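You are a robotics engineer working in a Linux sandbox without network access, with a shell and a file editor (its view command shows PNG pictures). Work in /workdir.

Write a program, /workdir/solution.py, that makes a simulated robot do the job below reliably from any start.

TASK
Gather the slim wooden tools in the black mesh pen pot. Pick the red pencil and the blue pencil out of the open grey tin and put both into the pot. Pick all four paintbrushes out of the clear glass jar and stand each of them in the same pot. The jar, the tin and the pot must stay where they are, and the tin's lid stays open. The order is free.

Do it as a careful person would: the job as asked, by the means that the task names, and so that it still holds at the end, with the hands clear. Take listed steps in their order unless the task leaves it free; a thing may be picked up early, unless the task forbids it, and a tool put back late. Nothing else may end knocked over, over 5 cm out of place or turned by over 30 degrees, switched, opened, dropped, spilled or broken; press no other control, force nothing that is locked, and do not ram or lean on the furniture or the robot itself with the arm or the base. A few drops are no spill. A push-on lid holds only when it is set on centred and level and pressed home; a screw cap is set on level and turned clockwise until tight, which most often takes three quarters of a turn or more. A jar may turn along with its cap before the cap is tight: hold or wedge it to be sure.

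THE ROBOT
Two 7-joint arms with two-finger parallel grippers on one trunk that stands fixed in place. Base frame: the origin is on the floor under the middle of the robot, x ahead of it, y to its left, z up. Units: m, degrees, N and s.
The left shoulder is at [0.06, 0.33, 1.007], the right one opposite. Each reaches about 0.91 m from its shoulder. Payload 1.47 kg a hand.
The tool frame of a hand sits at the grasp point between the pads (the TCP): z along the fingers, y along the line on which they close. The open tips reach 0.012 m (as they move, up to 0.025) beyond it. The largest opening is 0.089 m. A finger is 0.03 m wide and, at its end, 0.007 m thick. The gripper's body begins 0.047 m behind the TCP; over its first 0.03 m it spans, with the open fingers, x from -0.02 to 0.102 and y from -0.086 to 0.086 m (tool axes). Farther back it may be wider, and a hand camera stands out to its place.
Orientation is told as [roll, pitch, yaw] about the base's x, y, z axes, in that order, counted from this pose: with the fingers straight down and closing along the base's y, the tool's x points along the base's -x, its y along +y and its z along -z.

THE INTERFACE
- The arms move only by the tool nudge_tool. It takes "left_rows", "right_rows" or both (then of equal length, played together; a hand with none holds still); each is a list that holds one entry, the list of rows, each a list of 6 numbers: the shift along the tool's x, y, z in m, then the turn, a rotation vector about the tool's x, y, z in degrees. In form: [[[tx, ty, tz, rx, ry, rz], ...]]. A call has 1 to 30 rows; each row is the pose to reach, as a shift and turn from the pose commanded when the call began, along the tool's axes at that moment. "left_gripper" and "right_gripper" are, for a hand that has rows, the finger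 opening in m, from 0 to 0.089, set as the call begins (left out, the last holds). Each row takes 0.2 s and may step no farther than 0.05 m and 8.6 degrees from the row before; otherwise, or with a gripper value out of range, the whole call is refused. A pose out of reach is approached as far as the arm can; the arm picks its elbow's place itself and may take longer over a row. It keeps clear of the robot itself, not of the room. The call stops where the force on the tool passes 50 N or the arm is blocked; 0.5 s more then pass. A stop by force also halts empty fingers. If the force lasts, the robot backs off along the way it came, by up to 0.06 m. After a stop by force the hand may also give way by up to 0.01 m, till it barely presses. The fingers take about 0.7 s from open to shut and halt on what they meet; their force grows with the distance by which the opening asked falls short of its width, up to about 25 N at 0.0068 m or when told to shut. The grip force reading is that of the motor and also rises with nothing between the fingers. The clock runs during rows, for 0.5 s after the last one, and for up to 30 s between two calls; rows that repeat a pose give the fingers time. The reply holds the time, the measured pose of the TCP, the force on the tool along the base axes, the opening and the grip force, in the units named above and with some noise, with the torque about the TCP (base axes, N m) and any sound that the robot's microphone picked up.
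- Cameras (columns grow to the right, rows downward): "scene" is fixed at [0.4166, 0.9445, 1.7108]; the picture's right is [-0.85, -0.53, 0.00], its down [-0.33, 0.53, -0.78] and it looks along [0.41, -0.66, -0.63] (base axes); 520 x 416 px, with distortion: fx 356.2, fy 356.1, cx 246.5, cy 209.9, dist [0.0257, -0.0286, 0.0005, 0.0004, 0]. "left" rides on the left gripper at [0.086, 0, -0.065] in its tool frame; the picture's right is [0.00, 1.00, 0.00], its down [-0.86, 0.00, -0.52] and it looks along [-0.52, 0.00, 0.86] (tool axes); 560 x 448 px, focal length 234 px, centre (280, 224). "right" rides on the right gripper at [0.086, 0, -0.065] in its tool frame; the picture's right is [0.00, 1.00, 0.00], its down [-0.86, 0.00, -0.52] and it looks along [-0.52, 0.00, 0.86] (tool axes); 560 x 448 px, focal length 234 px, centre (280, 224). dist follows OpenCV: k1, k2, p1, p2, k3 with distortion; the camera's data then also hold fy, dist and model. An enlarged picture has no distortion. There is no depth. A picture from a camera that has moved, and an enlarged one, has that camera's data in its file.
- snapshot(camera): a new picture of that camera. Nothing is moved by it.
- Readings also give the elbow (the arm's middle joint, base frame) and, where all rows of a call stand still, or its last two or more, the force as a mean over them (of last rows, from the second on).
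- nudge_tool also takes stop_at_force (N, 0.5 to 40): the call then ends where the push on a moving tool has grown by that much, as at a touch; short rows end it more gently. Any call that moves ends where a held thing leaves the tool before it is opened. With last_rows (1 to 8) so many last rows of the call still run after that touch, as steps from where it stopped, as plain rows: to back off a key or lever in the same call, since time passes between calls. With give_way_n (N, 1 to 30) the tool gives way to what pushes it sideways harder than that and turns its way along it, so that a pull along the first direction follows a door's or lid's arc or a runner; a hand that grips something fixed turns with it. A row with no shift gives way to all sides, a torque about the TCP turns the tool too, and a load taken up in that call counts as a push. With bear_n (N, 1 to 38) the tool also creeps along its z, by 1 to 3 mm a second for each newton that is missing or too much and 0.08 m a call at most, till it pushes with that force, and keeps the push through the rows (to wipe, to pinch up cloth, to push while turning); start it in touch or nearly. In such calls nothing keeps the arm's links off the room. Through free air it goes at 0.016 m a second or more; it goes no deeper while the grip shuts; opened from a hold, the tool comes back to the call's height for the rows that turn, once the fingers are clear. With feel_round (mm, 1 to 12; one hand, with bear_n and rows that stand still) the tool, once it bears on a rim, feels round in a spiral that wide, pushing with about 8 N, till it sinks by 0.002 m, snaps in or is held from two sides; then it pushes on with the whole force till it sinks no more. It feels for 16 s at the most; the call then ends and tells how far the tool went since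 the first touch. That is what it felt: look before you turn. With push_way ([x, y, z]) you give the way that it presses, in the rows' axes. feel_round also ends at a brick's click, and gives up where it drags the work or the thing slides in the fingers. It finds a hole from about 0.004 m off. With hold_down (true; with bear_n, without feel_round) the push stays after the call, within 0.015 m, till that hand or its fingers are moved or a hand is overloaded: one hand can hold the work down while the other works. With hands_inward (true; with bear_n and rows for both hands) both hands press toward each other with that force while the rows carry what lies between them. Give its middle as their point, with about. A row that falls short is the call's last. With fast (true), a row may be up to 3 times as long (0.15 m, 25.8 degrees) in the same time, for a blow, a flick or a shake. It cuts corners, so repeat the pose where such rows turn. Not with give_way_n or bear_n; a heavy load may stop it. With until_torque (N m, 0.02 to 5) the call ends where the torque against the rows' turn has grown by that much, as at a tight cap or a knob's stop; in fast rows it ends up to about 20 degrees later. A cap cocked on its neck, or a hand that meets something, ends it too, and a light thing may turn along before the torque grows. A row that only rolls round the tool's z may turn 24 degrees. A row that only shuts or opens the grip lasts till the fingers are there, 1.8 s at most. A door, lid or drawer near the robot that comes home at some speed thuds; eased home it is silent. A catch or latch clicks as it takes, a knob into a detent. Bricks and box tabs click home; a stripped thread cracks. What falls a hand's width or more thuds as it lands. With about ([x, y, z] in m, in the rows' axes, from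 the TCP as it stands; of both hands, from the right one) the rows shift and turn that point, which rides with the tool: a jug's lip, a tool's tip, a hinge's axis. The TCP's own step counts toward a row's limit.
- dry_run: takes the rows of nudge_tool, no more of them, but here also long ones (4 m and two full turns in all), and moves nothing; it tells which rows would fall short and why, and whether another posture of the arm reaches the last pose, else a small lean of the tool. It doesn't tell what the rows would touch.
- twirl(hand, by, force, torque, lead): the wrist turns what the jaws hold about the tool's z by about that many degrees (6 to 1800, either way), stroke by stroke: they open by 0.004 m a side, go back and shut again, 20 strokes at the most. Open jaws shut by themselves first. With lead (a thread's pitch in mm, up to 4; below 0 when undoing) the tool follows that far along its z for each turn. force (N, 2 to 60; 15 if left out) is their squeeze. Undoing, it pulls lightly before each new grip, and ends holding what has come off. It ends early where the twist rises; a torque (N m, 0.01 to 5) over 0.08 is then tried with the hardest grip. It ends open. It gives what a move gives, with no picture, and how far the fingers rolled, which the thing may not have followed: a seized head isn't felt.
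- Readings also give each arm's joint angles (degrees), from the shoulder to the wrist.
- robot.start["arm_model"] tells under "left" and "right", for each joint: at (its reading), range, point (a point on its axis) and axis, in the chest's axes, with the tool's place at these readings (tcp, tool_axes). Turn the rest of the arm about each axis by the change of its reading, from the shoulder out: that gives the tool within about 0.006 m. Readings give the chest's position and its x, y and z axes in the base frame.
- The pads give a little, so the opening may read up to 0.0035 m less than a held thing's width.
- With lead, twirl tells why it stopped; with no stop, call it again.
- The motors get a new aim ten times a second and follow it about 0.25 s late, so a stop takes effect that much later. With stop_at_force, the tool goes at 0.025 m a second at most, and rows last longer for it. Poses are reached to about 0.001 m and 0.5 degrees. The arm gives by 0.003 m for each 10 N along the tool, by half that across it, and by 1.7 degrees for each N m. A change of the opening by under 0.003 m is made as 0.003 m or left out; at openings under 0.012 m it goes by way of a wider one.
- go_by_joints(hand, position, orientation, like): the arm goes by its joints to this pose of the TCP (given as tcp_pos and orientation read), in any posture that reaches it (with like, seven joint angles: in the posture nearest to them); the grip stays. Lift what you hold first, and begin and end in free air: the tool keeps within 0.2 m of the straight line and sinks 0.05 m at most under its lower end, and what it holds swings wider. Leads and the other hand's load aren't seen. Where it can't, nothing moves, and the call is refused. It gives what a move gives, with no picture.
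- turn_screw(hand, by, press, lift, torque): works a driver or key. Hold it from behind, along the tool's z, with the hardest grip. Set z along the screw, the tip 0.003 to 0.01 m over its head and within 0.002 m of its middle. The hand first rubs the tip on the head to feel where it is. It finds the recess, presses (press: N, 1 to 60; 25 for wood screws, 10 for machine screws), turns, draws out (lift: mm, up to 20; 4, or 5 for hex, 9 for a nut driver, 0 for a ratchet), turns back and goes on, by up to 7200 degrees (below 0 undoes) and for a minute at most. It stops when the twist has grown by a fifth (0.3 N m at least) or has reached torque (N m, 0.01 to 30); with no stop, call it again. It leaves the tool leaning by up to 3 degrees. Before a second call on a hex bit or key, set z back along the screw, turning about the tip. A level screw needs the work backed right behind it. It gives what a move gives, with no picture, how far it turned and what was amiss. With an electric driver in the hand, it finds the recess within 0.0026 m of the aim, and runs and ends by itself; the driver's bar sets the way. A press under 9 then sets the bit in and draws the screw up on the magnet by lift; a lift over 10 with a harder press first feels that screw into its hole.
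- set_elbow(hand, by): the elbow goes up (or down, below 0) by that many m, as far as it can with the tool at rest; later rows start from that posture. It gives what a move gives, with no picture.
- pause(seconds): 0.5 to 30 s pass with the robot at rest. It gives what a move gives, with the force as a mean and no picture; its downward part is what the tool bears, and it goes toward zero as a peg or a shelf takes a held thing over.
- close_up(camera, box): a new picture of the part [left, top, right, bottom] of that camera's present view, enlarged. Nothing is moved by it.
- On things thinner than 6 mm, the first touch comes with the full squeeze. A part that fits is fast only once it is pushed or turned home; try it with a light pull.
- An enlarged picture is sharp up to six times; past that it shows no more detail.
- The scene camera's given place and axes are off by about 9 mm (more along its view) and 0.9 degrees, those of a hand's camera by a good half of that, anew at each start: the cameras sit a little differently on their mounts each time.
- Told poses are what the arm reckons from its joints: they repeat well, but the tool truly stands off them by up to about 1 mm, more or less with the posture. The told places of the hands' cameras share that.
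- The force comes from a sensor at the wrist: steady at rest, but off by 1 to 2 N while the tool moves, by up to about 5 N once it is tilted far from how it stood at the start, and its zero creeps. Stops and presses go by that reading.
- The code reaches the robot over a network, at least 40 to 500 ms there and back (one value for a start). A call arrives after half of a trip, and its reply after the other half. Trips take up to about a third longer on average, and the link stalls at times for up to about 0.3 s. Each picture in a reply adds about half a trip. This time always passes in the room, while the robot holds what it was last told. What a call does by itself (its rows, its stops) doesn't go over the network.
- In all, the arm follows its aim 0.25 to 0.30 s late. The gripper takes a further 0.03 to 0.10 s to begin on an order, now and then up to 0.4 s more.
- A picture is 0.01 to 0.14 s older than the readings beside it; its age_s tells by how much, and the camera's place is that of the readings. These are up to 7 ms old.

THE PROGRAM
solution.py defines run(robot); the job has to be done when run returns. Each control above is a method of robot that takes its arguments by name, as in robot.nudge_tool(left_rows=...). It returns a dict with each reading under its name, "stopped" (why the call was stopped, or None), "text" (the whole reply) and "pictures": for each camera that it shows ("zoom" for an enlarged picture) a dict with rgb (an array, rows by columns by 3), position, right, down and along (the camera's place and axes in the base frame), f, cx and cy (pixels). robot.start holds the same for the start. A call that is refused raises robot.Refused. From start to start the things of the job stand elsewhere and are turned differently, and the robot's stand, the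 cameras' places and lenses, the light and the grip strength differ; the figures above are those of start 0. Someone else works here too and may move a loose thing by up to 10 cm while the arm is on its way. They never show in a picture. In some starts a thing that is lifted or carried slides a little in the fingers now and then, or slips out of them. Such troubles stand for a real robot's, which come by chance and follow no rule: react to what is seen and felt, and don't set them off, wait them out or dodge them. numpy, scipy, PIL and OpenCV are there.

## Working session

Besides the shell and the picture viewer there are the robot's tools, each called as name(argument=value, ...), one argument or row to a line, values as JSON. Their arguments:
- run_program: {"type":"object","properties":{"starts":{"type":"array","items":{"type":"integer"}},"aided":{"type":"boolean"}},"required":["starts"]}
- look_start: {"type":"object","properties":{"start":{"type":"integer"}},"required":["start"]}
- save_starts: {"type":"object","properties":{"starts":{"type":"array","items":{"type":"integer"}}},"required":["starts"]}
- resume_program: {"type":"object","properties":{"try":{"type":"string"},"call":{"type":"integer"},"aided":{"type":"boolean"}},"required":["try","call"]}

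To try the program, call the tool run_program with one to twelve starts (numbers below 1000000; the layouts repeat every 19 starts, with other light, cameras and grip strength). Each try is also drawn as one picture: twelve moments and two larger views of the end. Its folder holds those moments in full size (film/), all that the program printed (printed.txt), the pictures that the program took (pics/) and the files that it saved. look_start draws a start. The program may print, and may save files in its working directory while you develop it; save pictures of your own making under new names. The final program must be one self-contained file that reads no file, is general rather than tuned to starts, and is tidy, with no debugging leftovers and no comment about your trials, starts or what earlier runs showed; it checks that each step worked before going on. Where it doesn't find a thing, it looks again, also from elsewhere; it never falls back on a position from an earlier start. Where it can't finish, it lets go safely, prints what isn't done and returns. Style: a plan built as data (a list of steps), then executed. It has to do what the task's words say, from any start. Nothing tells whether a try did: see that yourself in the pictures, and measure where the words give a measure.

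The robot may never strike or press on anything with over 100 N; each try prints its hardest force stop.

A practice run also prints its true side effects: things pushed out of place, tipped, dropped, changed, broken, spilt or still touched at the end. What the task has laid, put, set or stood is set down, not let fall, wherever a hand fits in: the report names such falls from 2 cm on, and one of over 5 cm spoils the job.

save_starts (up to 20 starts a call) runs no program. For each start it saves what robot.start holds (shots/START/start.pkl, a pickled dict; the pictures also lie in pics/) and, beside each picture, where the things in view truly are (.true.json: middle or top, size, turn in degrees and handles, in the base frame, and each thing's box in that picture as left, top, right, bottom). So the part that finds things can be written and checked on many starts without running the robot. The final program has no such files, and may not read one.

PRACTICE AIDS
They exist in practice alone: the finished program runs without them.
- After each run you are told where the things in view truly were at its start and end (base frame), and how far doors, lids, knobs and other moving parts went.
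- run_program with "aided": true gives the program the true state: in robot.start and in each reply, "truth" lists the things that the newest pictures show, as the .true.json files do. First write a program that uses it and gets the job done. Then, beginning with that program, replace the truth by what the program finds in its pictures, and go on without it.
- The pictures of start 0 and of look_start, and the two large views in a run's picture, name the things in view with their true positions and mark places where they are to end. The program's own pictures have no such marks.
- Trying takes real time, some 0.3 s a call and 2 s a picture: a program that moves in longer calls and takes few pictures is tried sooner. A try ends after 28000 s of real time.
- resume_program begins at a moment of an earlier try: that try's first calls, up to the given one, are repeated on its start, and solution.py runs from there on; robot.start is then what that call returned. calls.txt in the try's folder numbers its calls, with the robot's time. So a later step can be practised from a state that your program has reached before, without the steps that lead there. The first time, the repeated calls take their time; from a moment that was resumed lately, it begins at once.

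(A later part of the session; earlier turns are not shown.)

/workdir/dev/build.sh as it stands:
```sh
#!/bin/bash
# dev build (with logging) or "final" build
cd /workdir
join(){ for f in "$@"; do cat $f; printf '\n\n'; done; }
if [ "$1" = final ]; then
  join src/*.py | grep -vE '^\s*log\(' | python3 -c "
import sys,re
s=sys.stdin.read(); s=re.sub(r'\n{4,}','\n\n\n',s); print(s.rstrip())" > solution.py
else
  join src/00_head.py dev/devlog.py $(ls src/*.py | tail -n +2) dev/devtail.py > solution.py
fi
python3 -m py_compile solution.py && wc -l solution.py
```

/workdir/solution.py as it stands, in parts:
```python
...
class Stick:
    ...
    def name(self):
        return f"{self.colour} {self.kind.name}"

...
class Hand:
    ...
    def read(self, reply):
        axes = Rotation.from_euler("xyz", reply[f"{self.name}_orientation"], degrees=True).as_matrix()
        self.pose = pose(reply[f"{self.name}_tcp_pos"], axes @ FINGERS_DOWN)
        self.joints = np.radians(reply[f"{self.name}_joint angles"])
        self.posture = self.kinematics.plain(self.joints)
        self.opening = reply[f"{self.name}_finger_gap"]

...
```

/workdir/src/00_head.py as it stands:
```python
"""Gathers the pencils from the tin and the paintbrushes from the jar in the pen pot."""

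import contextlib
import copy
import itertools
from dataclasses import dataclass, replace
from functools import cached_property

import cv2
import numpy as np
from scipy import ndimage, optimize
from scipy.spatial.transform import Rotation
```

```bash
cd /workdir && awk '/paintbrush 4 of 4/{f=1} f' runs/030_start90/log.txt | cut -c1-230 | grep -vE '^\s*play' | head -50; cat src/40_picture.py
```

```text
== stand paintbrush 4 of 4 in the pot (real 878 s, pic 96)
  vessel jar_score [677, -160, 799] 0.63 pic 100
  seen in jar red brush 1.24 foot[669, -151, 812] mid[690, -146, 923] lean 11 to 13
      truth brush[763, 152, 899]119 pot[741, 126, 804] brush[771, 130, 898]71 brush[774, 120, 900]75 brush[689, -146, 924]95 pencil[753, 136, 876]55 pencil[758, 130, 876]70 jar[675, -160, 875]0 tin[672, 320, 829]0 pot[741, 126, 84
  grasp left c=2.0 at [688, -138, 991] head -24 down 45 q=[44, 38, -9, 80, -16, 20, 37] | grip 168.0 slant 36.0 way 1 depth 5.7 | red brush 1.24 foot[669, -151, 812] mid[690, -146, 923] lean 11 to 13 (real 909)
    ELBOW 0.052
  aim 0.97 side 1.5 along 0.0 pic 101
  aim 0.60 side 0.9 along 0.0 pic 102
  placing left c=5.4 at [770, 113, 981] head -5 down 53 q=[24, 31, -7, 87, -10, 25, 28] | grip 168.0 slant 36.0 way 1 depth 5.7 | red brush 1.24 foot[733, 101, 806] mid[765, 109, 913] lean 17 to 13 (real 956)
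  load grip 166.9 slant 36.1 way 1 depth 6.9 | red brush 1.17 foot[751, 105, 952] mid[783, 113, 1059] lean 17 to 13 | pot [742, 127, 799] 0.32 pic 104
      truth brush[763, 152, 899]119 pot[741, 126, 804] brush[771, 130, 898]71 brush[774, 120, 900]75 brush[782, 114, 1059]94 pencil[753, 136, 876]55 pencil[758, 130, 876]70 pot[741, 126, 849]0 jar[675, -160, 875]0 tin[672, 320, 82
  load grip 166.9 slant 36.3 way 1 depth 6.9 | red brush 1.18 foot[745, 105, 912] mid[778, 113, 1019] lean 17 to 13 | pot [743, 126, 799] 0.30 pic 106
      truth brush[763, 152, 899]119 pot[741, 126, 804] brush[771, 130, 898]71 brush[774, 120, 900]75 brush[777, 115, 1019]94 pencil[753, 136, 876]55 pencil[758, 130, 876]70 pot[741, 126, 849]0 jar[675, -160, 875]0 tin[672, 320, 82
  load grip 166.0 slant 26.7 way 1 depth 19.0 | red brush 1.02 foot[700, 104, 826] mid[750, 110, 926] lean 27 to 8 | pot [742, 126, 799] 0.32 pic 108
      truth brush[762, 152, 899]119 pot[741, 126, 804] brush[771, 131, 898]70 brush[773, 122, 899]74 brush[764, 112, 913]94 pencil[753, 138, 876]55 pencil[757, 131, 876]72 pot[741, 126, 849]0 tin[672, 320, 829]0 jar[675, -160, 875
  TROUBLE the red brush did not go down into the pot
  vessel pot_score [743, 125, 799] 0.41 pic 112
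  seen in pot blue brush 1.15 foot[716, 103, 804] mid[774, 124, 898] lean 33 to 20
  seen in pot black brush 0.90 foot[722, 107, 801] mid[776, 132, 896] lean 32 to 24
  seen in pot red brush 1.02 foot[708, 129, 805] mid[764, 152, 900] lean 32 to 22
  seen in pot blue pencil 0.92 foot[705, 126, 790] mid[751, 150, 859] lean 37 to 27
  seen in pot red pencil 0.92 foot[711, 110, 808] mid[756, 131, 879] lean 35 to 25
      truth brush[762, 152, 899]119 pot[741, 126, 804] brush[771, 131, 898]70 brush[773, 122, 899]74 brush[782, 115, 1059]94 pencil[753, 138, 876]55 pencil[757, 131, 876]72 pot[741, 126, 849]0 jar[675, -160, 875]0 tin[672, 320, 82
  placing left c=6.6 at [790, 107, 956] head -38 down 54 q=[8, 39, 10, 78, 15, 31, -23] | grip 166.0 slant 26.7 way 1 depth 19.0 | red brush 1.02 foot[717, 125, 806] mid[768, 112, 905] lean 28 to -15 (real 1018)
  load grip 166.9 slant 36.0 way 1 depth 6.6 | red brush 1.23 foot[773, 100, 928] mid[810, 95, 1034] lean 19 to -7 | pot [744, 128, 799] 0.36 pic 114
      truth brush[762, 152, 899]119 pot[741, 126, 804] brush[771, 131, 898]70 brush[773, 122, 899]74 brush[810, 97, 1034]97 pencil[753, 138, 876]55 pencil[757, 131, 876]72 pot[741, 126, 849]0 jar[675, -160, 875]0 tin[672, 320, 829
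  TROUBLE the pot or the held tool has moved
  vessel pot_score [742, 125, 799] 0.40 pic 118
  seen in pot blue brush 1.17 foot[717, 103, 805] mid[775, 123, 900] lean 33 to 20
  seen in pot red brush 1.13 foot[709, 130, 805] mid[765, 152, 900] lean 32 to 22
  seen in pot black brush 0.98 foot[722, 105, 801] mid[777, 132, 896] lean 33 to 26
  seen in pot blue pencil 0.94 foot[709, 118, 805] mid[754, 138, 876] lean 35 to 24
  seen in pot red pencil 0.96 foot[709, 109, 810] mid[756, 131, 879] lean 37 to 25
      truth brush[762, 152, 899]119 pot[741, 126, 804] brush[771, 131, 898]70 brush[773, 122, 899]74 brush[810, 97, 1034]97 pencil[753, 138, 876]55 pencil[757, 131, 876]72 pot[741, 126, 849]0 jar[675, -160, 875]0 tin[672, 320, 829
  placing left c=7.0 at [739, 155, 981] head 27 down 50 q=[32, 28, -14, 90, -36, 40, 75] | grip 166.9 slant 36.0 way 1 depth 6.6 | red brush 1.23 foot[718, 135, 806] mid[739, 152, 915] lean 14 to 39 (real 1063)
  load grip 167.8 slant 36.6 way 1 depth 8.2 | red brush 1.13 foot[730, 145, 950] mid[750, 162, 1060] lean 14 to 40 | pot [741, 126, 799] 0.36 pic 120
      truth brush[762, 152, 899]119 pot[741, 126, 804] brush[771, 131, 898]70 brush[773, 122, 899]74 brush[749, 164, 1059]92 pencil[753, 138, 876]55 pencil[757, 131, 876]72 pot[741, 126, 849]0 jar[675, -160, 875]0 tin[672, 320, 82
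  load grip 166.0 slant 35.6 way 1 depth 4.5 | red brush 1.00 foot[725, 144, 912] mid[748, 161, 1020] lean 15 to 37 | pot [741, 126, 799] 0.35 pic 122
      truth brush[762, 152, 899]119 pot[741, 126, 804] brush[771, 131, 898]70 brush[773, 122, 899]74 brush[746, 162, 1021]92 pencil[753, 138, 876]55 pencil[757, 131, 876]72 pot[741, 126, 849]0 jar[675, -160, 875]0 tin[672, 320, 82
  load grip 165.8 slant 36.1 way 1 depth 6.1 | red brush 0.91 foot[717, 137, 807] mid[737, 154, 916] lean 13 to 39 | pot [743, 125, 799] 0.28 pic 124
      truth brush[762, 152, 899]119 pot[741, 126, 804] brush[771, 131, 898]70 brush[773, 122, 899]74 brush[736, 155, 916]92 pencil[753, 138, 876]55 pencil[757, 131, 876]72 pot[741, 126, 849]0 tin[672, 320, 829]0 jar[675, -160, 875
  vessel pot_score [741, 126, 799] 0.38 pic 128
  seen in pot blue brush 1.08 foot[716, 102, 805] mid[774, 123, 900] lean 33 to 19
  seen in pot black brush 0.89 foot[714, 101, 807] mid[772, 129, 899] lean 35 to 26
  seen in pot red brush 0.83 foot[708, 127, 803] mid[757, 155, 901] lean 30 to 30
  seen in pot red brush 0.99 foot[709, 126, 803] mid[764, 152, 897] lean 33 to 25
  seen in pot red pencil 0.96 foot[705, 112, 816] mid[749, 133, 887] lean 34 to 26
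  seen in pot blue pencil 0.83 foot[708, 117, 805] mid[753, 138, 875] lean 36 to 25
      truth brush[763, 151, 898]122 pot[741, 126, 804] brush[771, 131, 898]70 brush[773, 122, 900]74 brush[756, 156, 902]89 pencil[753, 138, 876]55 pencil[757, 131, 876]72 jar[675, -160, 875]0 pot[741, 126, 849]0 tin[672, 320, 829
== take the hands away (real 1121 s, pic 128)
# ---------------------------------------------------------------- pictures

def camera_pose(data):
    return frame(data["position"], data["down"], data["along"])


def smooth(image, sigma):
    return cv2.GaussianBlur(image, (0, 0), sigma)


class Picture:
    """A hand camera's picture, which knows where the robot itself is in the way."""

    def __init__(self, data, hand, distance):
        self.rgb, self.hand, self.range = data["rgb"], hand, distance
        self.told = camera_pose(data)
        self.f, self.centre = data["f"], np.array([data["cx"], data["cy"]]) - 0.5
        self.taken = np.zeros(self.rgb.shape[:2], np.uint8)
        self.robot = np.vstack([placed([hand.pose], hand_balls(hand.opening))[0],
                                placed([hand.other.pose], hand_balls(hand.other.opening))[0],
                                arm_balls(hand.other.kinematics, hand.other.posture[None])[0]])
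        log("picture", self)

    @property
    def camera(self):
        return self.told @ self.hand.mount_error

    def project(self, points):
        """Pixels of the points, and their distances along the view."""
        camera = self.camera
        seen = (points - camera[:3, 3]) @ camera[:3, :3]
        depth = np.maximum(seen[..., 2], 1e-3)
        return self.f * seen[..., :2] / depth[..., None] + self.centre, depth

    def rays(self, pixels):
        """Lines of sight in the camera's own axes, scaled to unit depth."""
        flat = (pixels - self.centre) / self.f
        return np.concatenate([flat, np.ones_like(flat[..., :1])], -1)

    def coarse_rays(self):
        height, width = self.rgb.shape[:2]
        return self.rays(np.stack(np.meshgrid(np.arange(0, width, 4), np.arange(0, height, 4)), -1) + 1.5)

    @cached_property
    def free_depth(self):
        """How far each coarse pixel sees before it meets the robot."""
        sight = unit(self.coarse_rays())
        depth = np.full(sight.shape[:2], 9.0)
        for centre, radius in zip(carry(np.linalg.inv(self.camera), self.robot[:, :3]), self.robot[:, 3] + 0.002):
            far = length(centre)
            if far > radius + 0.012:
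                covered = sight @ centre > np.sqrt(far ** 2 - radius ** 2)
                depth[covered] = np.minimum(depth[covered], (far - radius / 2) * sight[covered, 2])
        return depth

    def shows(self, points):
        """Which of the points are inside the picture, and neither behind the robot nor explained."""
        pixels, depth = self.project(points)
        size = np.array(self.rgb.shape[1::-1])
        inside = ((pixels > 1) & (pixels < size - 2)).all(-1) & (depth > 0.03)
        u, v = np.moveaxis(np.clip(pixels + 0.5, 0, size - 1).astype(int), -1, 0)
        return inside & (depth < self.free_depth[v // 4, u // 4]) & (self.taken[v, u] == 0)

    def apart_from(self, *sticks):
        """The same picture with the pixels of known sticks set aside."""
        rest = copy.copy(self)
        rest.maps = dict(self.maps)
        for stick in sticks:
            cover, along = np.zeros_like(self.taken), line(0.0, stick.kind.length, 0.001)
            pixels, depth = self.project(stick.at(along))
            radii = (np.interp(along, *stick.kind.profile) + 0.001) * self.f / np.maximum(depth, 0.03) + 0.5
            for pixel, radius in zip(np.clip(pixels, -999, 9999).round().astype(int), radii.round().astype(int)):
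                cv2.circle(cover, pixel.tolist(), int(radius), 1, -1)
            rest.taken, rest.maps[stick.colour] = rest.taken | cover, rest.maps[stick.colour] * (1 - cover)
        return rest

    def sample(self, image, points):
        return pick(image, self.project(points)[0])

    @cached_property
    def logs(self):
        """Logarithms of the linear colours."""
        return smooth(2.2 * np.log((self.rgb.astype(np.float32) + 8) / 263), 0.7)

    def thin(self, feature, low, high):
        """From 0 to 1, how far a feature stands out in lines no wider than a tool."""
        size = 2 * int(0.010 * self.f / self.range) + 3
        disc = cv2.getStructuringElement(cv2.MORPH_ELLIPSE, (size, size))
        return ramp(cv2.morphologyEx(feature, cv2.MORPH_TOPHAT, disc), low, high)

    @cached_property
    def maps(self):
        """From 0 to 1, how much each pixel looks like each material."""
        red, green, blue = np.moveaxis(self.logs - self.hand.cast, 2, 0)
        maps = {"red": self.thin(np.maximum(np.minimum(red - 2 * green + blue, red - green), 0), 0.2, 0.8),
                "blue": self.thin(np.maximum(np.minimum(blue - green, blue - red + 0.6), -0.1), 0.18, 0.5),
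                "dark": self.thin(-red, 0.4, 1.4),
                "bristle": self.thin(np.maximum(2 * green - red - blue, 0), 0.15, 0.6),
                "grey": 1 - ramp(np.abs(red - green) + np.abs(green - blue), 0.5, 1.0)}
        painted = cv2.dilate(np.maximum(maps["red"], maps["blue"]), np.ones((3, 3)))
        maps["black"] = maps["dark"] * (1 - painted) * (1 - ramp(red - blue, 0.9, 1.5))
        return maps


def ramp(values, low, high):
    return np.clip((values - low) / (high - low), 0, 1)


def pick(image, pixels):
    """The image's values between its pixels."""
    flat = np.clip(pixels, -9, 9999).reshape(-1, 2).astype(np.float32)
    rows = np.resize(flat, (len(flat) // 1000 + 1, 1000, 2))
    values = cv2.remap(image, rows, None, cv2.INTER_LINEAR, borderMode=cv2.BORDER_REPLICATE)
    return values.reshape((-1,) + image.shape[2:])[:len(flat)].reshape(pixels.shape[:-1] + image.shape[2:])


# ---------------------------------------------------------------- the table and the cameras' true mounts

BENCH = (0.40, 1.10), (-0.60, 0.60)
WOOD_TINT = 0.8


def plan_grid(height, cell, area=BENCH):
    return lattice(np.arange(*area[0], cell), np.arange(*area[1], cell), [height])[:, :, 0]


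def grain_from_above(picture, grid, fine, coarse):
    """The pattern on a level grid as this picture shows it, and where it shows it well."""
    grey = picture.sample(picture.logs.mean(2), grid)
    valid = picture.shows(grid) & (length(grid - picture.camera[:3, 3]) < 0.75)
    return smooth(grey, fine) - smooth(grey, coarse), valid


def rough_table_height(pictures):
    """The height at which the pictures agree best about the table's pattern."""
    def agreement(height):
        views = [grain_from_above(p, plan_grid(height, 0.005), 1.5, 6) for p in pictures]
        signs = np.array([np.tanh(grain / 0.05) * valid for grain, valid in views])
        return (signs.sum(0) ** 2 - (signs ** 2).sum(0)).sum() / (signs ** 2).sum()
    return max(np.arange(0.66, 0.96, 0.01), key=agreement)


def peak_offset(a, b, c):
    return 0.5 * (a - c) / min(a - 2 * b + c, -1e-9)


def table_matches(pictures, height, reach):
    """Pairs of rays to the same spot of the table: (picture, ray, picture, ray)."""
    cell, half = 0.0015, 16
    grid = plan_grid(height, cell)
    views = [grain_from_above(p, grid, 0.8, 7) for p in pictures]
    span = half + int(reach / cell)
    inner = [ndimage.minimum_filter(valid, 2 * half + 9) for _, valid in views]
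    spots = list(itertools.product(range(span, grid.shape[0] - span, 30), range(span, grid.shape[1] - span, 30)))
    matches = []
    for (a, b), (i, j) in itertools.product(itertools.combinations(range(len(pictures)), 2), spots):
        if not (inner[a][i, j] and inner[b][i, j]):
            continue
        patch = views[a][0][i - half:i + half + 1, j - half:j + half + 1]
        fit = cv2.matchTemplate(views[b][0][i - span:i + span + 1, j - span:j + span + 1], patch, cv2.TM_CCOEFF_NORMED)
        u, v = np.unravel_index(fit.argmax(), fit.shape)
        if fit[u, v] < 0.75 or min(u, v) < 2 or max(u, v) > len(fit) - 3:
            continue
        around = fit[u - 2:u + 3, v - 2:v + 3].copy()
        around[1:4, 1:4] = 0
        if around.max() > fit[u, v] - 0.03:
            continue
        shift = np.array([u + peak_offset(*fit[u - 1:u + 2, v]), v + peak_offset(*fit[u, v - 1:v + 2])]) - span + half
        there = grid[i, j] + np.r_[shift * cell, 0]
        matches.append((a, pictures[a].rays(pictures[a].project(grid[i, j])[0]),
                        b, pictures[b].rays(pictures[b].project(there)[0])))
    return matches


def calibrate(hands, pictures):
    """Corrects the cameras' mounts until all pictures agree about the table; returns its height."""
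    spread = np.tile([0.004, 0.004, 0.008] + [0.5] * 3, len(hands))
    guess = np.r_[np.zeros(len(spread)), rough_table_height(pictures)]

    def adopt(values):
        for hand, error in zip(hands, (values[:-1] * spread).reshape(-1, 6)):
            hand.mount_error = stepped(np.eye(4), error)

    def misfit(values):
        adopt(values)
        cameras = np.array([p.camera for p in pictures])
        spots = []
        for index, rays in ((first, first_rays), (second, second_rays)):
            origin, sight = cameras[index, :3, 3], np.einsum("nij,nj->ni", cameras[index, :3, :3], rays)
            spots.append(origin + sight * ((values[-1] - origin[:, 2]) / sight[:, 2])[:, None])
        return np.r_[(spots[0] - spots[1])[:, :2].ravel() / 0.001, values[:-1]]

    for reach, tolerances in ((0.030, (8, 2)), (0.009, (1,))):
        matches = table_matches(pictures, guess[-1], reach)
        if len(matches) < 60:
            raise Trouble("the table's pattern is not recognised")
        first, first_rays, second, second_rays = (np.array(column) for column in zip(*matches))
        for tolerance in tolerances:
            guess = optimize.least_squares(misfit, guess, loss="cauchy", f_scale=tolerance, x_scale="jac").x
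        adopt(guess)
    log("calibration", guess, misfit(guess), spread)
    return guess[-1]


def colour_cast(pictures, table):
    """The tint of a camera, from how the table's wood looks in its pictures."""
    grid = plan_grid(table, 0.01, ((0.55, 0.85), (-0.45, 0.45)))
    red, green, blue = np.vstack([p.sample(p.logs, grid)[p.shows(grid)] for p in pictures]).T
    return np.float32([np.median(red - green) - WOOD_TINT, 0, WOOD_TINT - np.median(green - blue)])
```

```bash
cd /workdir && cat src/50_find.py src/55_sticks.py
```

```text
# ---------------------------------------------------------------- finding the pot, the jar and the tin

def climb(score, start, steps, halvings=4):
    """The parameters near the start that score best; score takes many sets at once."""
    best, steps = np.array(start, float), np.array(steps, float)
    moves = np.array(list(itertools.product((0, -1, 1), repeat=len(best))))
    for _ in range(6 * halvings):
        values = score(best + moves * steps)
        i = values.argmax()
        best = best + moves[i] * steps
        if i == 0:
            steps, halvings = steps / 2, halvings - 1
            if halvings == 0:
                break
    return best, values[i]


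def average(pictures, points, measure, least=1.0):
    """Mean of a measure over sets of points in all the pictures that show them.

    A set that is shown less than `least` times over counts as nothing for the rest."""
    shown = np.array([p.shows(points) for p in pictures])
    total = (np.array([measure(p) for p in pictures]) * shown).sum((0, -1))
    return total / np.maximum(shown.sum((0, -1)), least * points.shape[-2])


def rim_score(pictures, bases, radius, height, margin):
    """How well a dark ring shows at the top of a vessel standing on each base."""
    inner, rim, outer = (bases[:, None] + ring(UP * height, r, 32) for r in radius + np.array([-margin, 0, margin]))

    def ridge(p):
        dark = p.maps["dark"]
        return p.sample(dark, rim) - (p.sample(dark, inner) + p.sample(dark, outer)) / 2
    return average(pictures, rim, ridge)


def pot_score(pictures, bases):
    bottom = bases[:, None] + np.vstack([ring(UP * POT_FLOOR, r, 8) for r in (0.015, 0.032)])
    plain = average(pictures, bottom, lambda p: p.sample(p.maps["grey"], bottom))
    return rim_score(pictures, bases, POT_RADIUS - 0.0005, POT_HEIGHT - 0.005, 0.007) * (0.4 + 0.6 * plain)


def jar_score(pictures, bases):
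    return rim_score(pictures, bases, JAR_RADIUS - 0.0015, JAR_HEIGHT - 0.001, 0.005)


def around(centre, reach):
    return (centre[0] - reach, centre[0] + reach), (centre[1] - reach, centre[1] + reach)


def find_vessel(pictures, score, table, area, cell):
    """The base of the round vessel that scores best in the area, and its score."""
    bases = plan_grid(table, cell, area).reshape(-1, 3)
    values = np.concatenate([score(pictures, part) for part in np.array_split(bases, len(bases) // 4000 + 1)])
    lift = np.array([[1.0, 0, 0], [0, 1.0, 0]])
    base, value = climb(lambda xy: score(pictures, xy @ lift + UP * table), bases[values.argmax(), :2], [cell / 2] * 2, 3)
    return np.r_[base, table], value


def find_bunch(pictures, table):
    """Roughly where coloured handles stand at the height of the jar's upper half, and how clearly."""
    layers = []
    for height in np.arange(0.07, 0.16, 0.01):
        points = plan_grid(table + height, 0.004)[:, :, None]
        layers.append(sum(average(pictures, points, lambda p: p.sample(p.maps[colour], points), 3) ** 2
                          for colour in ("red", "blue")))
    votes = ndimage.gaussian_filter(np.mean(layers, 0), 3)
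    return plan_grid(table, 0.004)[np.unravel_index(votes.argmax(), votes.shape)], votes.max()


def tin_poses(values, table):
    poses = np.tile(np.eye(4), (len(values), 1, 1))
    poses[:, :3, :3] = Rotation.from_euler("z", values[:, 2:], degrees=True).as_matrix()
    poses[:, :2, 3], poses[:, 2, 3] = values[:, :2], table
    return poses


def rectangle(depth, width):
    return lattice([-depth / 2, depth / 2], [-width / 2, width / 2], [0.0]).reshape(4, 3)[[0, 1, 3, 2, 0]]


def tin_edges():
    """Points on the rim and on the lid's outline, and the edges' directions there."""
    rim = rectangle(TIN_DEPTH, TIN_WIDTH)
    lid = carry(lid_pose(np.eye(4)), rectangle(LID_DEPTH, LID_WIDTH)[:, ::-1])
    pairs = [pair for outline in (rim + UP * TIN_HEIGHT, lid) for pair in zip(outline, outline[1:])]
    return (np.vstack([np.linspace(a, b, 12)[1:-1] for a, b in pairs]),
            np.vstack([np.tile(unit(b - a), (10, 1)) for a, b in pairs]))


def sideways(picture, points, directions):
    """Pixels of points on lines, and the picture's step for one metre across those lines."""
    pixels, depth = picture.project(points)
    run = picture.project(points + 0.005 * directions)[0] - pixels
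    return pixels, unit(run[..., ::-1] * [1, -1] + 1e-9) * (picture.f / depth)[..., None]


def tin_edge_score(pictures, poses, blur):
    points, directions = tin_edges()
    points, directions = placed(poses, balls(points, 0))[..., :3], directions @ poses[:, :3, :3].transpose(0, 2, 1)

    def contrast(p):
        pixels, step = sideways(p, points, directions)
        left, middle, right = (pick(p.logs, pixels + k * blur * step) for k in (-1, 0, 1))
        return np.tanh(length(left - middle)) + np.tanh(length(right - middle)) + np.tanh(length(left - right))
    return average(pictures, points, contrast) / 3


def tin_bulk_score(pictures, poses):
    """Grey on the tin's rim and lid, and no grey around its open sides."""
    edges = tin_edges()[0]
    rim, lid = edges[:40:3], edges[40::3]
    body = np.vstack([part + 0.15 * (part.mean(0) - part) for part in (rim, lid)])
    beside = np.vstack([edges[:20:2], edges[30:40:2]]) * [1.4, 1.3, 1]
    body, beside = (placed(poses, balls(points, 0))[..., :3] for points in (body, beside))
    return (average(pictures, body, lambda p: p.sample(p.maps["grey"], body))
            - 0.5 * average(pictures, beside, lambda p: p.sample(p.maps["grey"], beside)))


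def refine_tin(pictures, tin, reach):
    """The tin's pose near the given one that fits its edges best, and its score."""
    table, values = tin[2, 3], np.r_[tin[:2, 3], azimuth_of(tin[:3, 0])]
    near = values + lattice(*[np.linspace(-r, r, 7) for r in (reach, reach, 400 * reach)]).reshape(-1, 3)
    values = near[tin_edge_score(pictures, tin_poses(near, table), reach / 3).argmax()]
    for blur in (0.003, 0.0015):
        values, score = climb(lambda v: tin_edge_score(pictures, tin_poses(v, table), blur), values, [blur, blur, 1], 3)
    return tin_poses(values[None], table)[0], score


def find_tin(pictures, table):
    """The tin's pose anywhere on the bench, and its score."""
    spots = plan_grid(table + TIN_HEIGHT, 0.02).reshape(-1, 1, 3)
    patches = spots + ring(0 * UP, 0.04, 8)
    spots = spots[average(pictures, patches, lambda p: p.sample(p.maps["grey"], patches), 2) > 0.75, 0, :2]
    if not len(spots):
        return None, 0.0
    values = np.array([[*spot, yaw] for spot in spots for yaw in range(-180, 180, 15)])
    bulk = np.concatenate([tin_bulk_score(pictures, tin_poses(part, table))
                           for part in np.array_split(values, len(values) // 3000 + 1)])
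    found = []
    for start in values[np.argsort(-bulk)[:3]]:
        rough, _ = climb(lambda v: tin_bulk_score(pictures, tin_poses(v, table)), start, [0.01, 0.01, 8], 2)
        tin, score = refine_tin(pictures, tin_poses(rough[None], table)[0], 0.015)
        found.append((tin, score * tin_bulk_score(pictures, tin[None])[0]))
    return max(found, key=lambda pair: pair[1])


def behind_tin(picture, tin):
    """The same picture, knowing what the tin's walls and lid hide."""
    walls = [(tin @ frame(middle + UP * TIN_HEIGHT / 2, UP, middle), [half, TIN_HEIGHT / 2])
             for middle, half in itertools.chain(*[[(np.array([k * TIN_DEPTH / 2, 0, 0]), TIN_WIDTH / 2),
                                                    (np.array([0, k * TIN_WIDTH / 2, 0]), TIN_DEPTH / 2)] for k in (-1, 1)])]
    lid = lid_pose(tin) @ frame([LID_THICKNESS, 0, 0], UP, [1, 0, 0]), [LID_WIDTH / 2, LID_DEPTH / 2]
    rest, rays = copy.copy(picture), picture.coarse_rays()
    rest.free_depth = picture.free_depth
    for plate, half in walls + [lid]:
        T = np.linalg.inv(plate) @ picture.camera
        sight = rays @ T[:3, :3].T
        depth = -T[2, 3] / (sight[..., 2] + 1e-12)
        hit = (depth > 0) & (np.abs(T[:2, 3] + depth[..., None] * sight[..., :2]) < half).all(-1)
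        rest.free_depth = np.where(hit, np.minimum(rest.free_depth, depth + 0.003), rest.free_depth)
    return rest
# ---------------------------------------------------------------- finding pencils and brushes

CLEAR_ENOUGH = 0.4


def stripe_score(pictures, material, stations, radii, feet, axes):
    """How well a stripe of a material shows at these stations on each line, from 0 to 1."""
    radius = radii[:, None]
    points = feet[:, None] + stations[:, None] * axes[:, None]
    total, weight = 0.0, 0.0
    for p in pictures:
        pixels, step = sideways(p, points, axes[:, None])
        edge = radius + 0.001 + 1.5 * p.range / p.f
        left, right, *inside = (pick(p.maps[material], pixels + step * offset)
                                for offset in (-edge, edge, -0.6 * radius, 0.0, 0.6 * radius))
        ridge = np.mean(inside, 0) - 0.4 * np.minimum(left, right) - 0.3 * (left + right)   # it may have one neighbour
        side_on = length(np.cross(unit(points - p.camera[:3, 3]), axes[:, None]))
        share = p.shows(points) * side_on * radii / radii.sum()
        total, weight = total + (ridge * share).sum(1), weight + share.sum(1)
    return total / np.maximum(weight, 0.3 * min(len(pictures), 3))


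def paint_score(pictures, kind, colour, feet, axes):
    stations = np.linspace(kind.paint[0] + 0.004, kind.paint[1] - 0.004, 24)
    return stripe_score(pictures, colour, stations, np.interp(stations, *kind.profile), feet, axes)


def head_score(pictures, feet, axes):
    material, begin, end = BRUSH.mark
    return stripe_score(pictures, material, np.linspace(begin + 0.002, end - 0.002, 6), np.linspace(0.0035, 0.002, 6), feet, axes)


def stick_score(pictures, kind, colour, feet, axes):
    """The shafts of pencils and brushes are much alike, and run together in a bunch; the heads stand apart."""
    paint = paint_score(pictures, kind, colour, feet, axes)
    return paint + 0.4 * head_score(pictures, feet, axes) if kind is BRUSH else paint


def slide_into_place(pictures, stick, reach, either_way=False, doubt=0.0):
    """The stick moved along its own line to where its ends are seen; each millimetre of that counts as `doubt` against."""
    kind, cell = stick.kind, 0.001
    marks = np.arange(-reach - 0.02, kind.length + reach + 0.02, cell)
    points = stick.at(marks)[:, None]

    def profile(material):
        def ridge(p):
            pixels, step = sideways(p, points, stick.axis)
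            left, middle, right = (pick(p.maps[material], pixels + step * k * 0.007) for k in (-1, 0, 1))
            return middle - np.minimum(left, right) - 0.3
        return average(pictures, points, ridge, 0.5 * len(pictures))

    own = np.arange(-0.02, kind.length + 0.02, cell)
    painted = (own > kind.paint[0]) & (own < kind.paint[1])
    material, begin, end = kind.mark
    templates = [(profile(stick.colour), np.where(painted, 1.0, -1.0)),
                 (profile(material), 2.0 * ((own > begin) & (own < end)))]
    fits = np.array([sum(np.correlate(seen, template[::way], "valid") for seen, template in templates)
                     for way in ((1, -1) if either_way else (1,))])
    fits -= doubt * np.abs(np.arange(fits.shape[1]) - reach / cell)
    way, shift = np.unravel_index(np.argmax(fits), np.shape(fits))
    return replace(stick, foot=stick.at(shift * cell - reach + way * kind.length), axis=stick.axis * (1 - 2 * way))


def align_stick(pictures, stick, step, within=None):
    """The stick moved sideways onto the shaft that the pictures show, square to `within` if that is given."""
    ways = np.array(across(stick.axis) if within is None else [unit(np.cross(within, stick.axis))])
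    neck = stick.at(stick.kind.paint[1])

    def lines(values):
        feet = stick.foot + values[:, :len(ways)] @ ways
        return feet, unit(neck + values[:, len(ways):] @ ways - feet)
    best, score = climb(lambda v: stick_score(pictures, stick.kind, stick.colour, *lines(v)),
                        np.zeros(2 * len(ways)), np.full(2 * len(ways), step), 3)
    (foot,), (axis,) = lines(best[None])
    return replace(stick, foot=foot, axis=axis, score=score)


def fit_stick(pictures, stick, within=None, reach=0.02, either_way=False):
    """The stick near this one that the pictures show best."""
    for step in (0.002, 0.001):
        stick = align_stick(pictures, slide_into_place(pictures, stick, reach, either_way), step, within)
    return stick


def fit_in_hand(picture, hand, slide, others):
    """How the stick now lies between the pads, in the tool frame; it may have swung there, and slid this far."""
    held, pads = hand.held, UP * (fingertip(hand.opening) - 0.008)
    grip = (pads - held.foot) @ held.axis
    swings, depths = lattice(np.arange(-60, 60.1, 1.0), np.arange(-0.016, 0.0161, 0.002), [0]).reshape(-1, 3).T[:2]
    axes = Rotation.from_rotvec(np.outer(swings, [0, 1, 0]), degrees=True).apply(held.axis)
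    feet = held.at(grip) + np.outer(depths, UP) - grip * axes
    feet, axes = carry(hand.pose, feet), axes @ hand.pose[:3, :3].T
    best = (paint_score([picture], held.kind, held.colour, feet, axes) - 0.002 * np.abs(swings)).argmax()
    stick = align_stick([picture], replace(held, foot=feet[best], axis=axes[best]), 0.002, hand.pose[:3, 1])
    alone = picture.apart_from(*[other for other in others if other.colour == held.colour])
    stick = slide_into_place([alone], stick, slide, doubt=0.15)
    return align_stick([picture], stick, 0.001, hand.pose[:3, 1]).moved(np.linalg.inv(hand.pose))


def likely_lines(points, weights, count):
    """Lines through many of the points, as (a point, direction); the best first."""
    chance = np.random.default_rng(0)
    for _ in range(count):
        if len(points) < 12:
            return
        some = chance.permutation(len(points))[:1500]
        a, b = points[chance.choice(some, (2, 600))]
        apart = length(b - a) > 0.03
        if not apart.any():
            return
        a, ways = a[apart], unit((b - a)[apart])
        offsets = points[some] - a[:, None]
        along = np.einsum("lpi,li->lp", offsets, ways)
        near = ((offsets ** 2).sum(-1) - along ** 2 < 0.004 ** 2) & (np.abs(along) < 0.15)
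        best = (near @ weights[some]).argmax()
        members = points[some][near[best]]
        centre = members.mean(0)
        way = np.linalg.svd(members - centre, full_matrices=False)[2][0]
        yield centre, way
        rest = (length(np.cross(points - centre, way)) > 0.007) | (length(points - centre) > 0.15)
        points, weights = points[rest], weights[rest]


def cloud(pictures, space, material):
    """The points of a space at which the pictures agree best that there is this material, and their votes."""
    seen = np.array([p.sample(p.maps[material], space) for p in pictures])
    some = seen.sum(0) > 0.6 * min(2, len(pictures))
    space, seen = space[some], seen[:, some]
    shown = np.array([p.shows(space) for p in pictures])
    votes = (seen * shown).sum(0) / np.maximum(shown.sum(0), min(2, len(pictures)))
    likely = votes > max(0.45, np.sort(votes)[-4000:].min(initial=1))
    return space[likely], votes[likely]


def brush_guesses(pictures, colour, handles, heads):
    """Brushes on the best of many lines from a cloud of handle points to a cloud of bristle points."""
    if not len(handles[0]) or not len(heads[0]):
        return []
    chance = np.random.default_rng(0)
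    low, high = (points[chance.choice(len(points), 30000, p=votes ** 6 / (votes ** 6).sum())]
                 for points, votes in (handles, heads))
    apart = np.flatnonzero(np.abs(length(high - low) - 0.13) < 0.06)[:1500]
    if not len(apart):
        return []
    axes = unit(high[apart] - low[apart])
    feet = high[apart] - np.mean(BRUSH.mark[1:]) * axes
    best = np.argsort(-stick_score(pictures, BRUSH, colour, feet, axes))[:2]
    return [Stick(BRUSH, colour, feet[i], axes[i]) for i in best]


def convincing(pictures, stick):
    feet, axes = stick.foot[None], stick.axis[None]
    paint, head = paint_score(pictures, stick.kind, stick.colour, feet, axes)[0], head_score(pictures, feet, axes)[0]
    log("fit", stick, paint, head)
    return paint > CLEAR_ENOUGH and (stick.kind is PENCIL or head > 0.25)


def likely_sticks(pictures, space, kind, colour, within):
    """Sticks of this kind and colour that the pictures show in a space; several may be the same one."""
    points, votes = shafts = cloud(pictures, space, colour)
    if kind is BRUSH:
        guesses = brush_guesses(pictures, colour, shafts, cloud(pictures, space, "bristle"))
        fits = [fit_stick(pictures, guess, within) for guess in guesses]
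    else:
        fits = [fit_stick(pictures, Stick(kind, colour, centre - way * kind.length / 2, way), within, 0.09, True)
                for centre, way in likely_lines(points, votes ** 3, 2)]
    return [stick for stick in fits if convincing(pictures, stick)]


def find_sticks(pictures, space, wanted, table, within=None):
    """Up to one stick for each wanted (kind, colour) in a space; each claims its pixels, the brushes first."""
    found = []
    for kind in (BRUSH, PENCIL):
        colours = [colour for sort, colour in wanted if sort is kind]
        for _ in range(kind.count):
            fits = [stick for colour in dict.fromkeys(colours) for stick in likely_sticks(pictures, space, kind, colour, within)
                    if min(stick.foot[2], stick.top[2]) > table - 0.012]
            if not fits:
                break
            best = max(fits, key=lambda stick: stick.score)
            found.append(best)
            colours.remove(best.colour)
            pictures = [p.apart_from(best) for p in pictures]
    return found


def column(base, radius, low, high, cell=0.002):
    """Points that fill an upright cylinder."""
    span = np.arange(-radius, radius, cell)
    points = lattice(span, span, np.arange(low, high, 2 * cell)).reshape(-1, 3)
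    return base + points[length(points[:, :2]) < radius]
```

View /workdir/runs/030_start83/film.png

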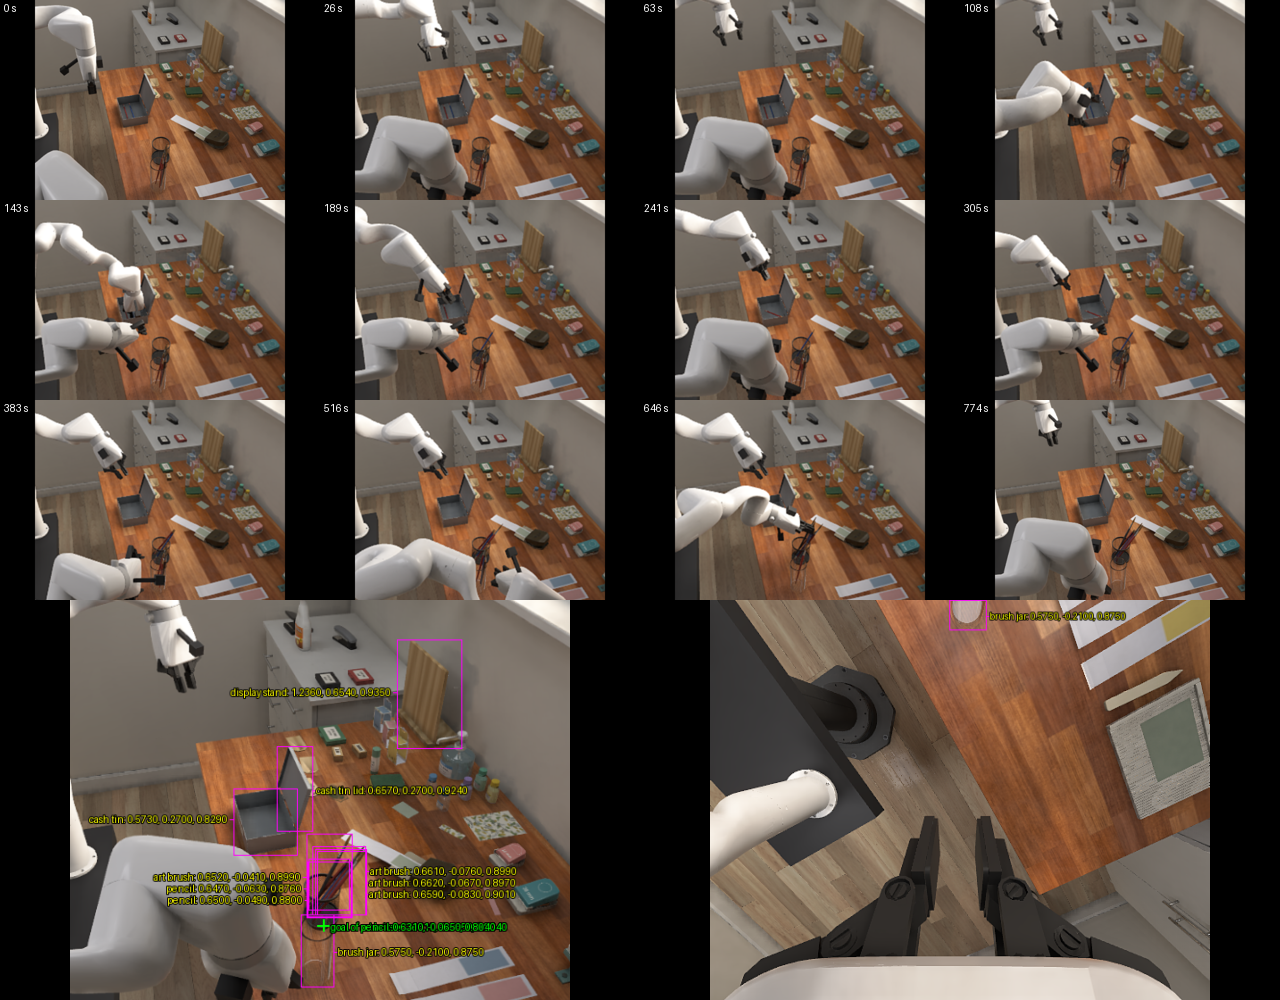

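```bash
cd /workdir && cat dev/devtail.py; grep -n '"step"\|TROUBLE' -A4 dev/devlog.py | head -40; python3 -m pyflakes --version 2>&1 | head -1; cp solution.py dev/sol_030.py; dev/build.sh final; awk '{ if (length($0)>120) c++; if (length($0)>m) m=length($0)} END {print c, m}' solution.py; grep -nE 'log\(|mm\(' solution.py
```

```text
_run=run
def run(robot):
    try: _run(Spy(robot))
    finally:
        save(); note('end real %.0f s'%(time.time()-T0))
python3.13: No module named pyflakes
1896 solution.py
23 135
742:        return smooth(2.2 * np.log((self.rgb.astype(np.float32) + 8) / 263), 0.7)
```

```bash
cd /workdir && cat dev/devlog.py | cut -c1-200; awk 'length($0)>120 {print NR": "$0}' solution.py
```

```text
import pickle, time, atexit
LOGF=open('log.txt','w'); T0=time.time(); META={'pics':[],'events':[]}; TRUTH={}; CTX={'step':''}
def note(*a):
    print(*a,file=LOGF); LOGF.flush()
def mm(v): return np.round(1000*np.asarray(v,float)).astype(int).tolist()
def sdesc(s): return '%s %.2f foot%s mid%s lean %.0f to %.0f'%(s.name,s.score,mm(s.foot),mm(s.middle),angle_between(s.axis,UP),azimuth_of(s.axis))
def hdesc(h):
    grip=-h.foot[0]/h.axis[0]; return 'grip %.1f slant %.1f way %d depth %.1f'%(1000*grip,-np.degrees(np.arcsin(h.axis[2])),np.sign(h.axis[0]),1000*(fingertip(0.008)-h.at(grip)[2]))
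def rdesc(g):
    z=g.pose[:3,2]
    return '%s c=%.1f at %s head %.0f down %.0f q=%s | %s | %s'%(g.hand.name,g.cost,mm(g.pose[:3,3]),azimuth_of(z),-np.degrees(np.arcsin(z[2])),np.degrees(g.posture).round().astype(int).tolist(),hdesc
def truth():
    t=TRUTH.get('now')
    if t: note('      truth',' '.join('%s%s%s'%(x['name'].split()[-1],mm(x.get('centre',x.get('top'))),x.get('tilt','')) for x in t if x['name'] in('pencil','art brush','pen pot','brush jar','cash tin
def plain(s): return (s.kind.name,s.colour,s.foot,s.axis,s.score)
def save():
    pickle.dump(META,open('meta.pkl','wb'))
def log(what,*a):
    if what=='play':
        hand,reply,goal=a
        m=step_between(goal,hand.pose)
        extra=' '.join(l for l in reply['text'].split('\n') if 'sound' in l.lower() or 'hear' in l.lower())
        note('    play',hand.name[0],'t=%.1f'%reply['time_s'],mm(reply[hand.name+'_tcp_pos']),'miss %.1f %.1f'%(1000*length(m[:3]),length(m[3:])),'gap',hand.opening,'F',reply[hand.name+'_wrist_force']
    elif what=='unwound': note('  UNWOUND'); log('play',*a)
    elif what=='picture':
        p=a[0]; h=p.hand
        if not getattr(h.robot,'_wrapped',False):
            pass
        META['pics'].append(dict(hand=h.name,told=p.told,f=p.f,centre=p.centre,robot=p.robot.astype(np.float32),range=p.range,tool=h.pose,opening=h.opening,step=CTX['step'],truth=TRUTH.get('now')))
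    elif what=='step':
        CTX['step']=a[0]; note('== %s (real %.0f s, pic %d)'%(a[0],time.time()-T0,len(META['pics']))); CTX['job']=a[1]
    elif what=='survey':
        table,pot,ps,jar,js,tin,ts=a
        note('  survey table %.4f pot %s %.2f bunch %s %.3f tin %s %.2f'%(table,mm(pot),ps,mm(jar),js,None if tin is None else mm(tin[:3,3]),ts))
        META['table']=table; META['hands']={h.name:(h.mount_error,h.cast) for h in CTX['job'].hands}
    elif what=='vessel':
        note('  vessel',a[0].__name__,mm(a[1]),'%.2f'%a[2],'pic',len(META['pics']))
    elif what=='sticks':
        for s in a[1]: note('  seen in',a[0],sdesc(s))
        truth()
        w=CTX['job'].world
        META['events'].append(dict(what=a[0],pic=len(META['pics']),n=CTX.get('n'),found=[plain(s) for s in a[1]],known=[plain(s) for s in w.sticks],pot=w.pot,jar=w.jar,tin=w.tin)); save()
    elif what in('grasp','placing'):
        note(' ',what,rdesc(a[0]),'(real %.0f)'%(time.time()-T0))
    elif what=='raking': note('  raking',a[0].hand.name,'%.1f'%a[0].cost,mm(a[0].pose[:3,3]),np.degrees(a[0].posture).round().tolist())
    elif what=='aim':
        note('  aim %.2f side %.1f along %.1f'%(a[0].score,1000*a[1],1000*a[2]),'pic',len(META['pics']))
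    elif what=='load':
        hand,held,base,c=a
        note('  load',hdesc(held),'|',sdesc(held.moved(hand.pose)),'| pot',mm(base),'%.2f'%c,'pic',len(META['pics'])); truth()
        w=CTX['job'].world
        META['events'].append(dict(what='load',pic=len(META['pics']),hand=hand.name,pose=hand.pose,opening=hand.opening,before=plain(hand.held),found=[plain(held)],known=[plain(s) for s in w.sticks],p
    elif what=='noroute':
        hand,w,goal=a
        META['events'].append(dict(what='noroute',pic=len(META['pics']),hand=hand.name,goal=goal,known=[plain(s) for s in w.sticks],pot=w.pot,jar=w.jar,tin=w.tin,table=w.table,
            hands={h.name:(h.aim,h.posture,h.opening,h.held and plain(h.held)) for h in (hand,hand.other)})); save()
    elif what=='looked': CTX['n']=len(a[0])
    elif what in('calibration','fit'): pass
    else: note(' ',what,*a)
class Spy:
    def __init__(s,r): s._r=r; s.start=r.start; s.Refused=r.Refused
    def __getattr__(s,n):
        f=getattr(s._r,n)
        def g(**k):
            out=f(**k)
            if out.get('pictures') and 'truth' in out: TRUTH['now']=out['truth']
            if n in('nudge_tool','set_elbow'):
                odd=[l for l in out['text'].split('\n') if not l.startswith(('time_s','left','right','chest','stopped','truth'))]
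                if n=='set_elbow': note('    ELBOW',round(k['by'],3))
                if odd: note('    TEXT',' / '.join(odd)[:300])
            return out
        return g
208: BRUSH = Kind("brush", 4, 0.225, 0.0044, profile=((0.0, 0.06, 0.14, 0.165, 0.225), (0.0013, 0.0033, 0.0044, 0.0035, 0.0025)),
562:         """Turns the shoulder back into the middle of its range; with the upper arm upright, that barely moves the hand."""
578:         path = np.isfinite(strain) and (self.held and self.low_route(world, goal, posture) or self.route(world, goal, posture))
585:         if may_unwind and not self.held and abs(self.joints[0]) > WOUND_UP:   # the elbow went round the shoulder, not over it
631:         cost = strain + np.abs(changes)[:, :3] @ [0.1, 0.1, 15] + 0.3 * length(postures - self.posture) + 40 * lack(apart, 0.1)
925:     base, value = climb(lambda xy: score(pictures, xy @ lift + UP * table), bases[values.argmax(), :2], [cell / 2] * 2, 3)
1021:                                                     (np.array([0, k * TIN_WIDTH / 2, 0]), TIN_DEPTH / 2)] for k in (-1, 1)])]
1063:     return stripe_score(pictures, material, np.linspace(begin + 0.002, end - 0.002, 6), np.linspace(0.0035, 0.002, 6), feet, axes)
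1073:     """The stick moved along its own line to where its ends are seen; each millimetre of that counts as `doubt` against."""
1208:             fits = [stick for colour in dict.fromkeys(colours) for stick in likely_sticks(pictures, space, kind, colour, within)
1226: # ---------------------------------------------------------------- choosing how to take a tool and how to stand it in the pot
1265:     """The way up from a place in the pot, per unit of height; it is steep, so that the foot passes the mouth's middle."""
1409:         around = replace(around, tin=shifted(around.tin, -way * lack(World(tin=around.tin).room(stick.balls(), False), 0)))
1414:     free = [around.room(placed(poses, shape) + part * balls(strokes, 0.0)[:, None], False) > 0.002 for part in (0.25, 0.5, 0.75, 1)]
1451:             shapes = np.hstack([placed(poses, leaving)] + [placed(poses, coming) + np.r_[h * way_up(place), 0] for h in (0.025, 0.05)])
1453:                      + 3 * hidden(place.at(np.arange(0.0, 0.11, 0.02)), eye, placed(poses, coming[coming[:, 3] > 0.008])))
1467:     spots = [spot + aside * np.cross(way, UP) for spot in line(world.jar, world.tin[:3, 3], 0.04) for aside in (-0.05, 0, 0.05)]
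1478:     """From where a hand's camera watches the pot: from its own side of the robot, past the tin's lid and the brushes."""
1511:             ends[key] = next((p.cost for p in placings(grasp.hand, world.without(grasp.stick), grasp.held, places)), np.inf)
1519:     options = [g for s in sticks for grip in line(0.015, s.kind.paint[1], 0.015) for g in grasps(hands, world, s, [grip])]
1530: ELSEWHERE = np.array([[0.03, 0.0, 0], [0.03, -0.24, 0], [0.22, -0.10, 0], [0.03, -0.52, 0], [0.22, -0.38, 0], [0.08, 0.22, 0]])
1578:         if hand.held or hand.faces(target) and 0.36 < length(sight) < 0.5 and angle_between(sight * [1, 1, 0], level(azimuth)) < 18:
1806:         reached = (goal for goal in layings(hand, self.world)[:5] if hand.try_travel(self.world, shifted(goal, 0.05 * UP)))
```

```bash
cd /workdir && cat > dev/unused.py <<'E'
import ast,re,sys,collections
s=open('/workdir/solution.py').read(); t=ast.parse(s)
names=collections.Counter(n.id for n in ast.walk(t) if isinstance(n,ast.Name) and isinstance(n.ctx,ast.Load))
attrs=collections.Counter(n.attr for n in ast.walk(t) if isinstance(n,ast.Attribute) and isinstance(n.ctx,ast.Load))
for n in ast.walk(t):
    if isinstance(n,(ast.FunctionDef,ast.ClassDef)) and not names[n.name] and not attrs[n.name] and not n.name.startswith('__'): print('unused def',n.name)
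    if isinstance(n,ast.Name) and isinstance(n.ctx,ast.Store) and not names[n.id] and not attrs[n.id] and n.id!='_': print('unused name',n.id,n.lineno)
    if isinstance(n,ast.Attribute) and isinstance(n.ctx,ast.Store) and not attrs[n.attr]: print('unused attr',n.attr,n.lineno)
    if isinstance(n,(ast.Import,ast.ImportFrom)):
        for a in n.names:
            if not names[a.asname or a.name]: print('unused import',a.name)
    if isinstance(n,ast.FunctionDef):
        loads={m.id for m in ast.walk(n) if isinstance(m,ast.Name) and isinstance(m.ctx,ast.Load)}
        for m in ast.walk(n):
            if isinstance(m,ast.Name) and isinstance(m.ctx,ast.Store) and m.id not in loads and m.id!='_': print('unused local',n.name,m.id,m.lineno)
        for a in n.args.args:
            if a.arg not in loads and a.arg!='self': print('unused arg',n.name,a.arg)
import builtins
defined={n.id for n in ast.walk(t) if isinstance(n,ast.Name) and isinstance(n.ctx,ast.Store)}|{n.name for n in ast.walk(t) if isinstance(n,(ast.FunctionDef,ast.ClassDef))}|{a.arg for n in ast.walk(t) if isinstance(n,ast.arguments) for a in n.args+n.kwonlyargs+[x for x in (n.vararg,n.kwarg) if x]}|{a.asname or a.name for n in ast.walk(t) if isinstance(n,(ast.Import,ast.ImportFrom)) for a in n.names}|{n.name for n in ast.walk(t) if isinstance(n,ast.ExceptHandler)}|set(dir(builtins))
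print('undefined',[n for n in names if n not in defined])
print('long lines',[(i+1,len(l)) for i,l in enumerate(s.split('\n')) if len(l)>120])
E
python3 dev/unused.py
```

```text
undefined []
long lines [(208, 124), (562, 123), (578, 127), (585, 126), (631, 127), (925, 122), (1021, 125), (1063, 130), (1073, 123), (1208, 128), (1226, 125), (1265, 122), (1409, 123), (1414, 132), (1451, 135), (1453, 122), (1467, 128), (1478, 121), (1511, 124), (1519, 122), (1530, 127), (1578, 132), (1806, 123)]
```

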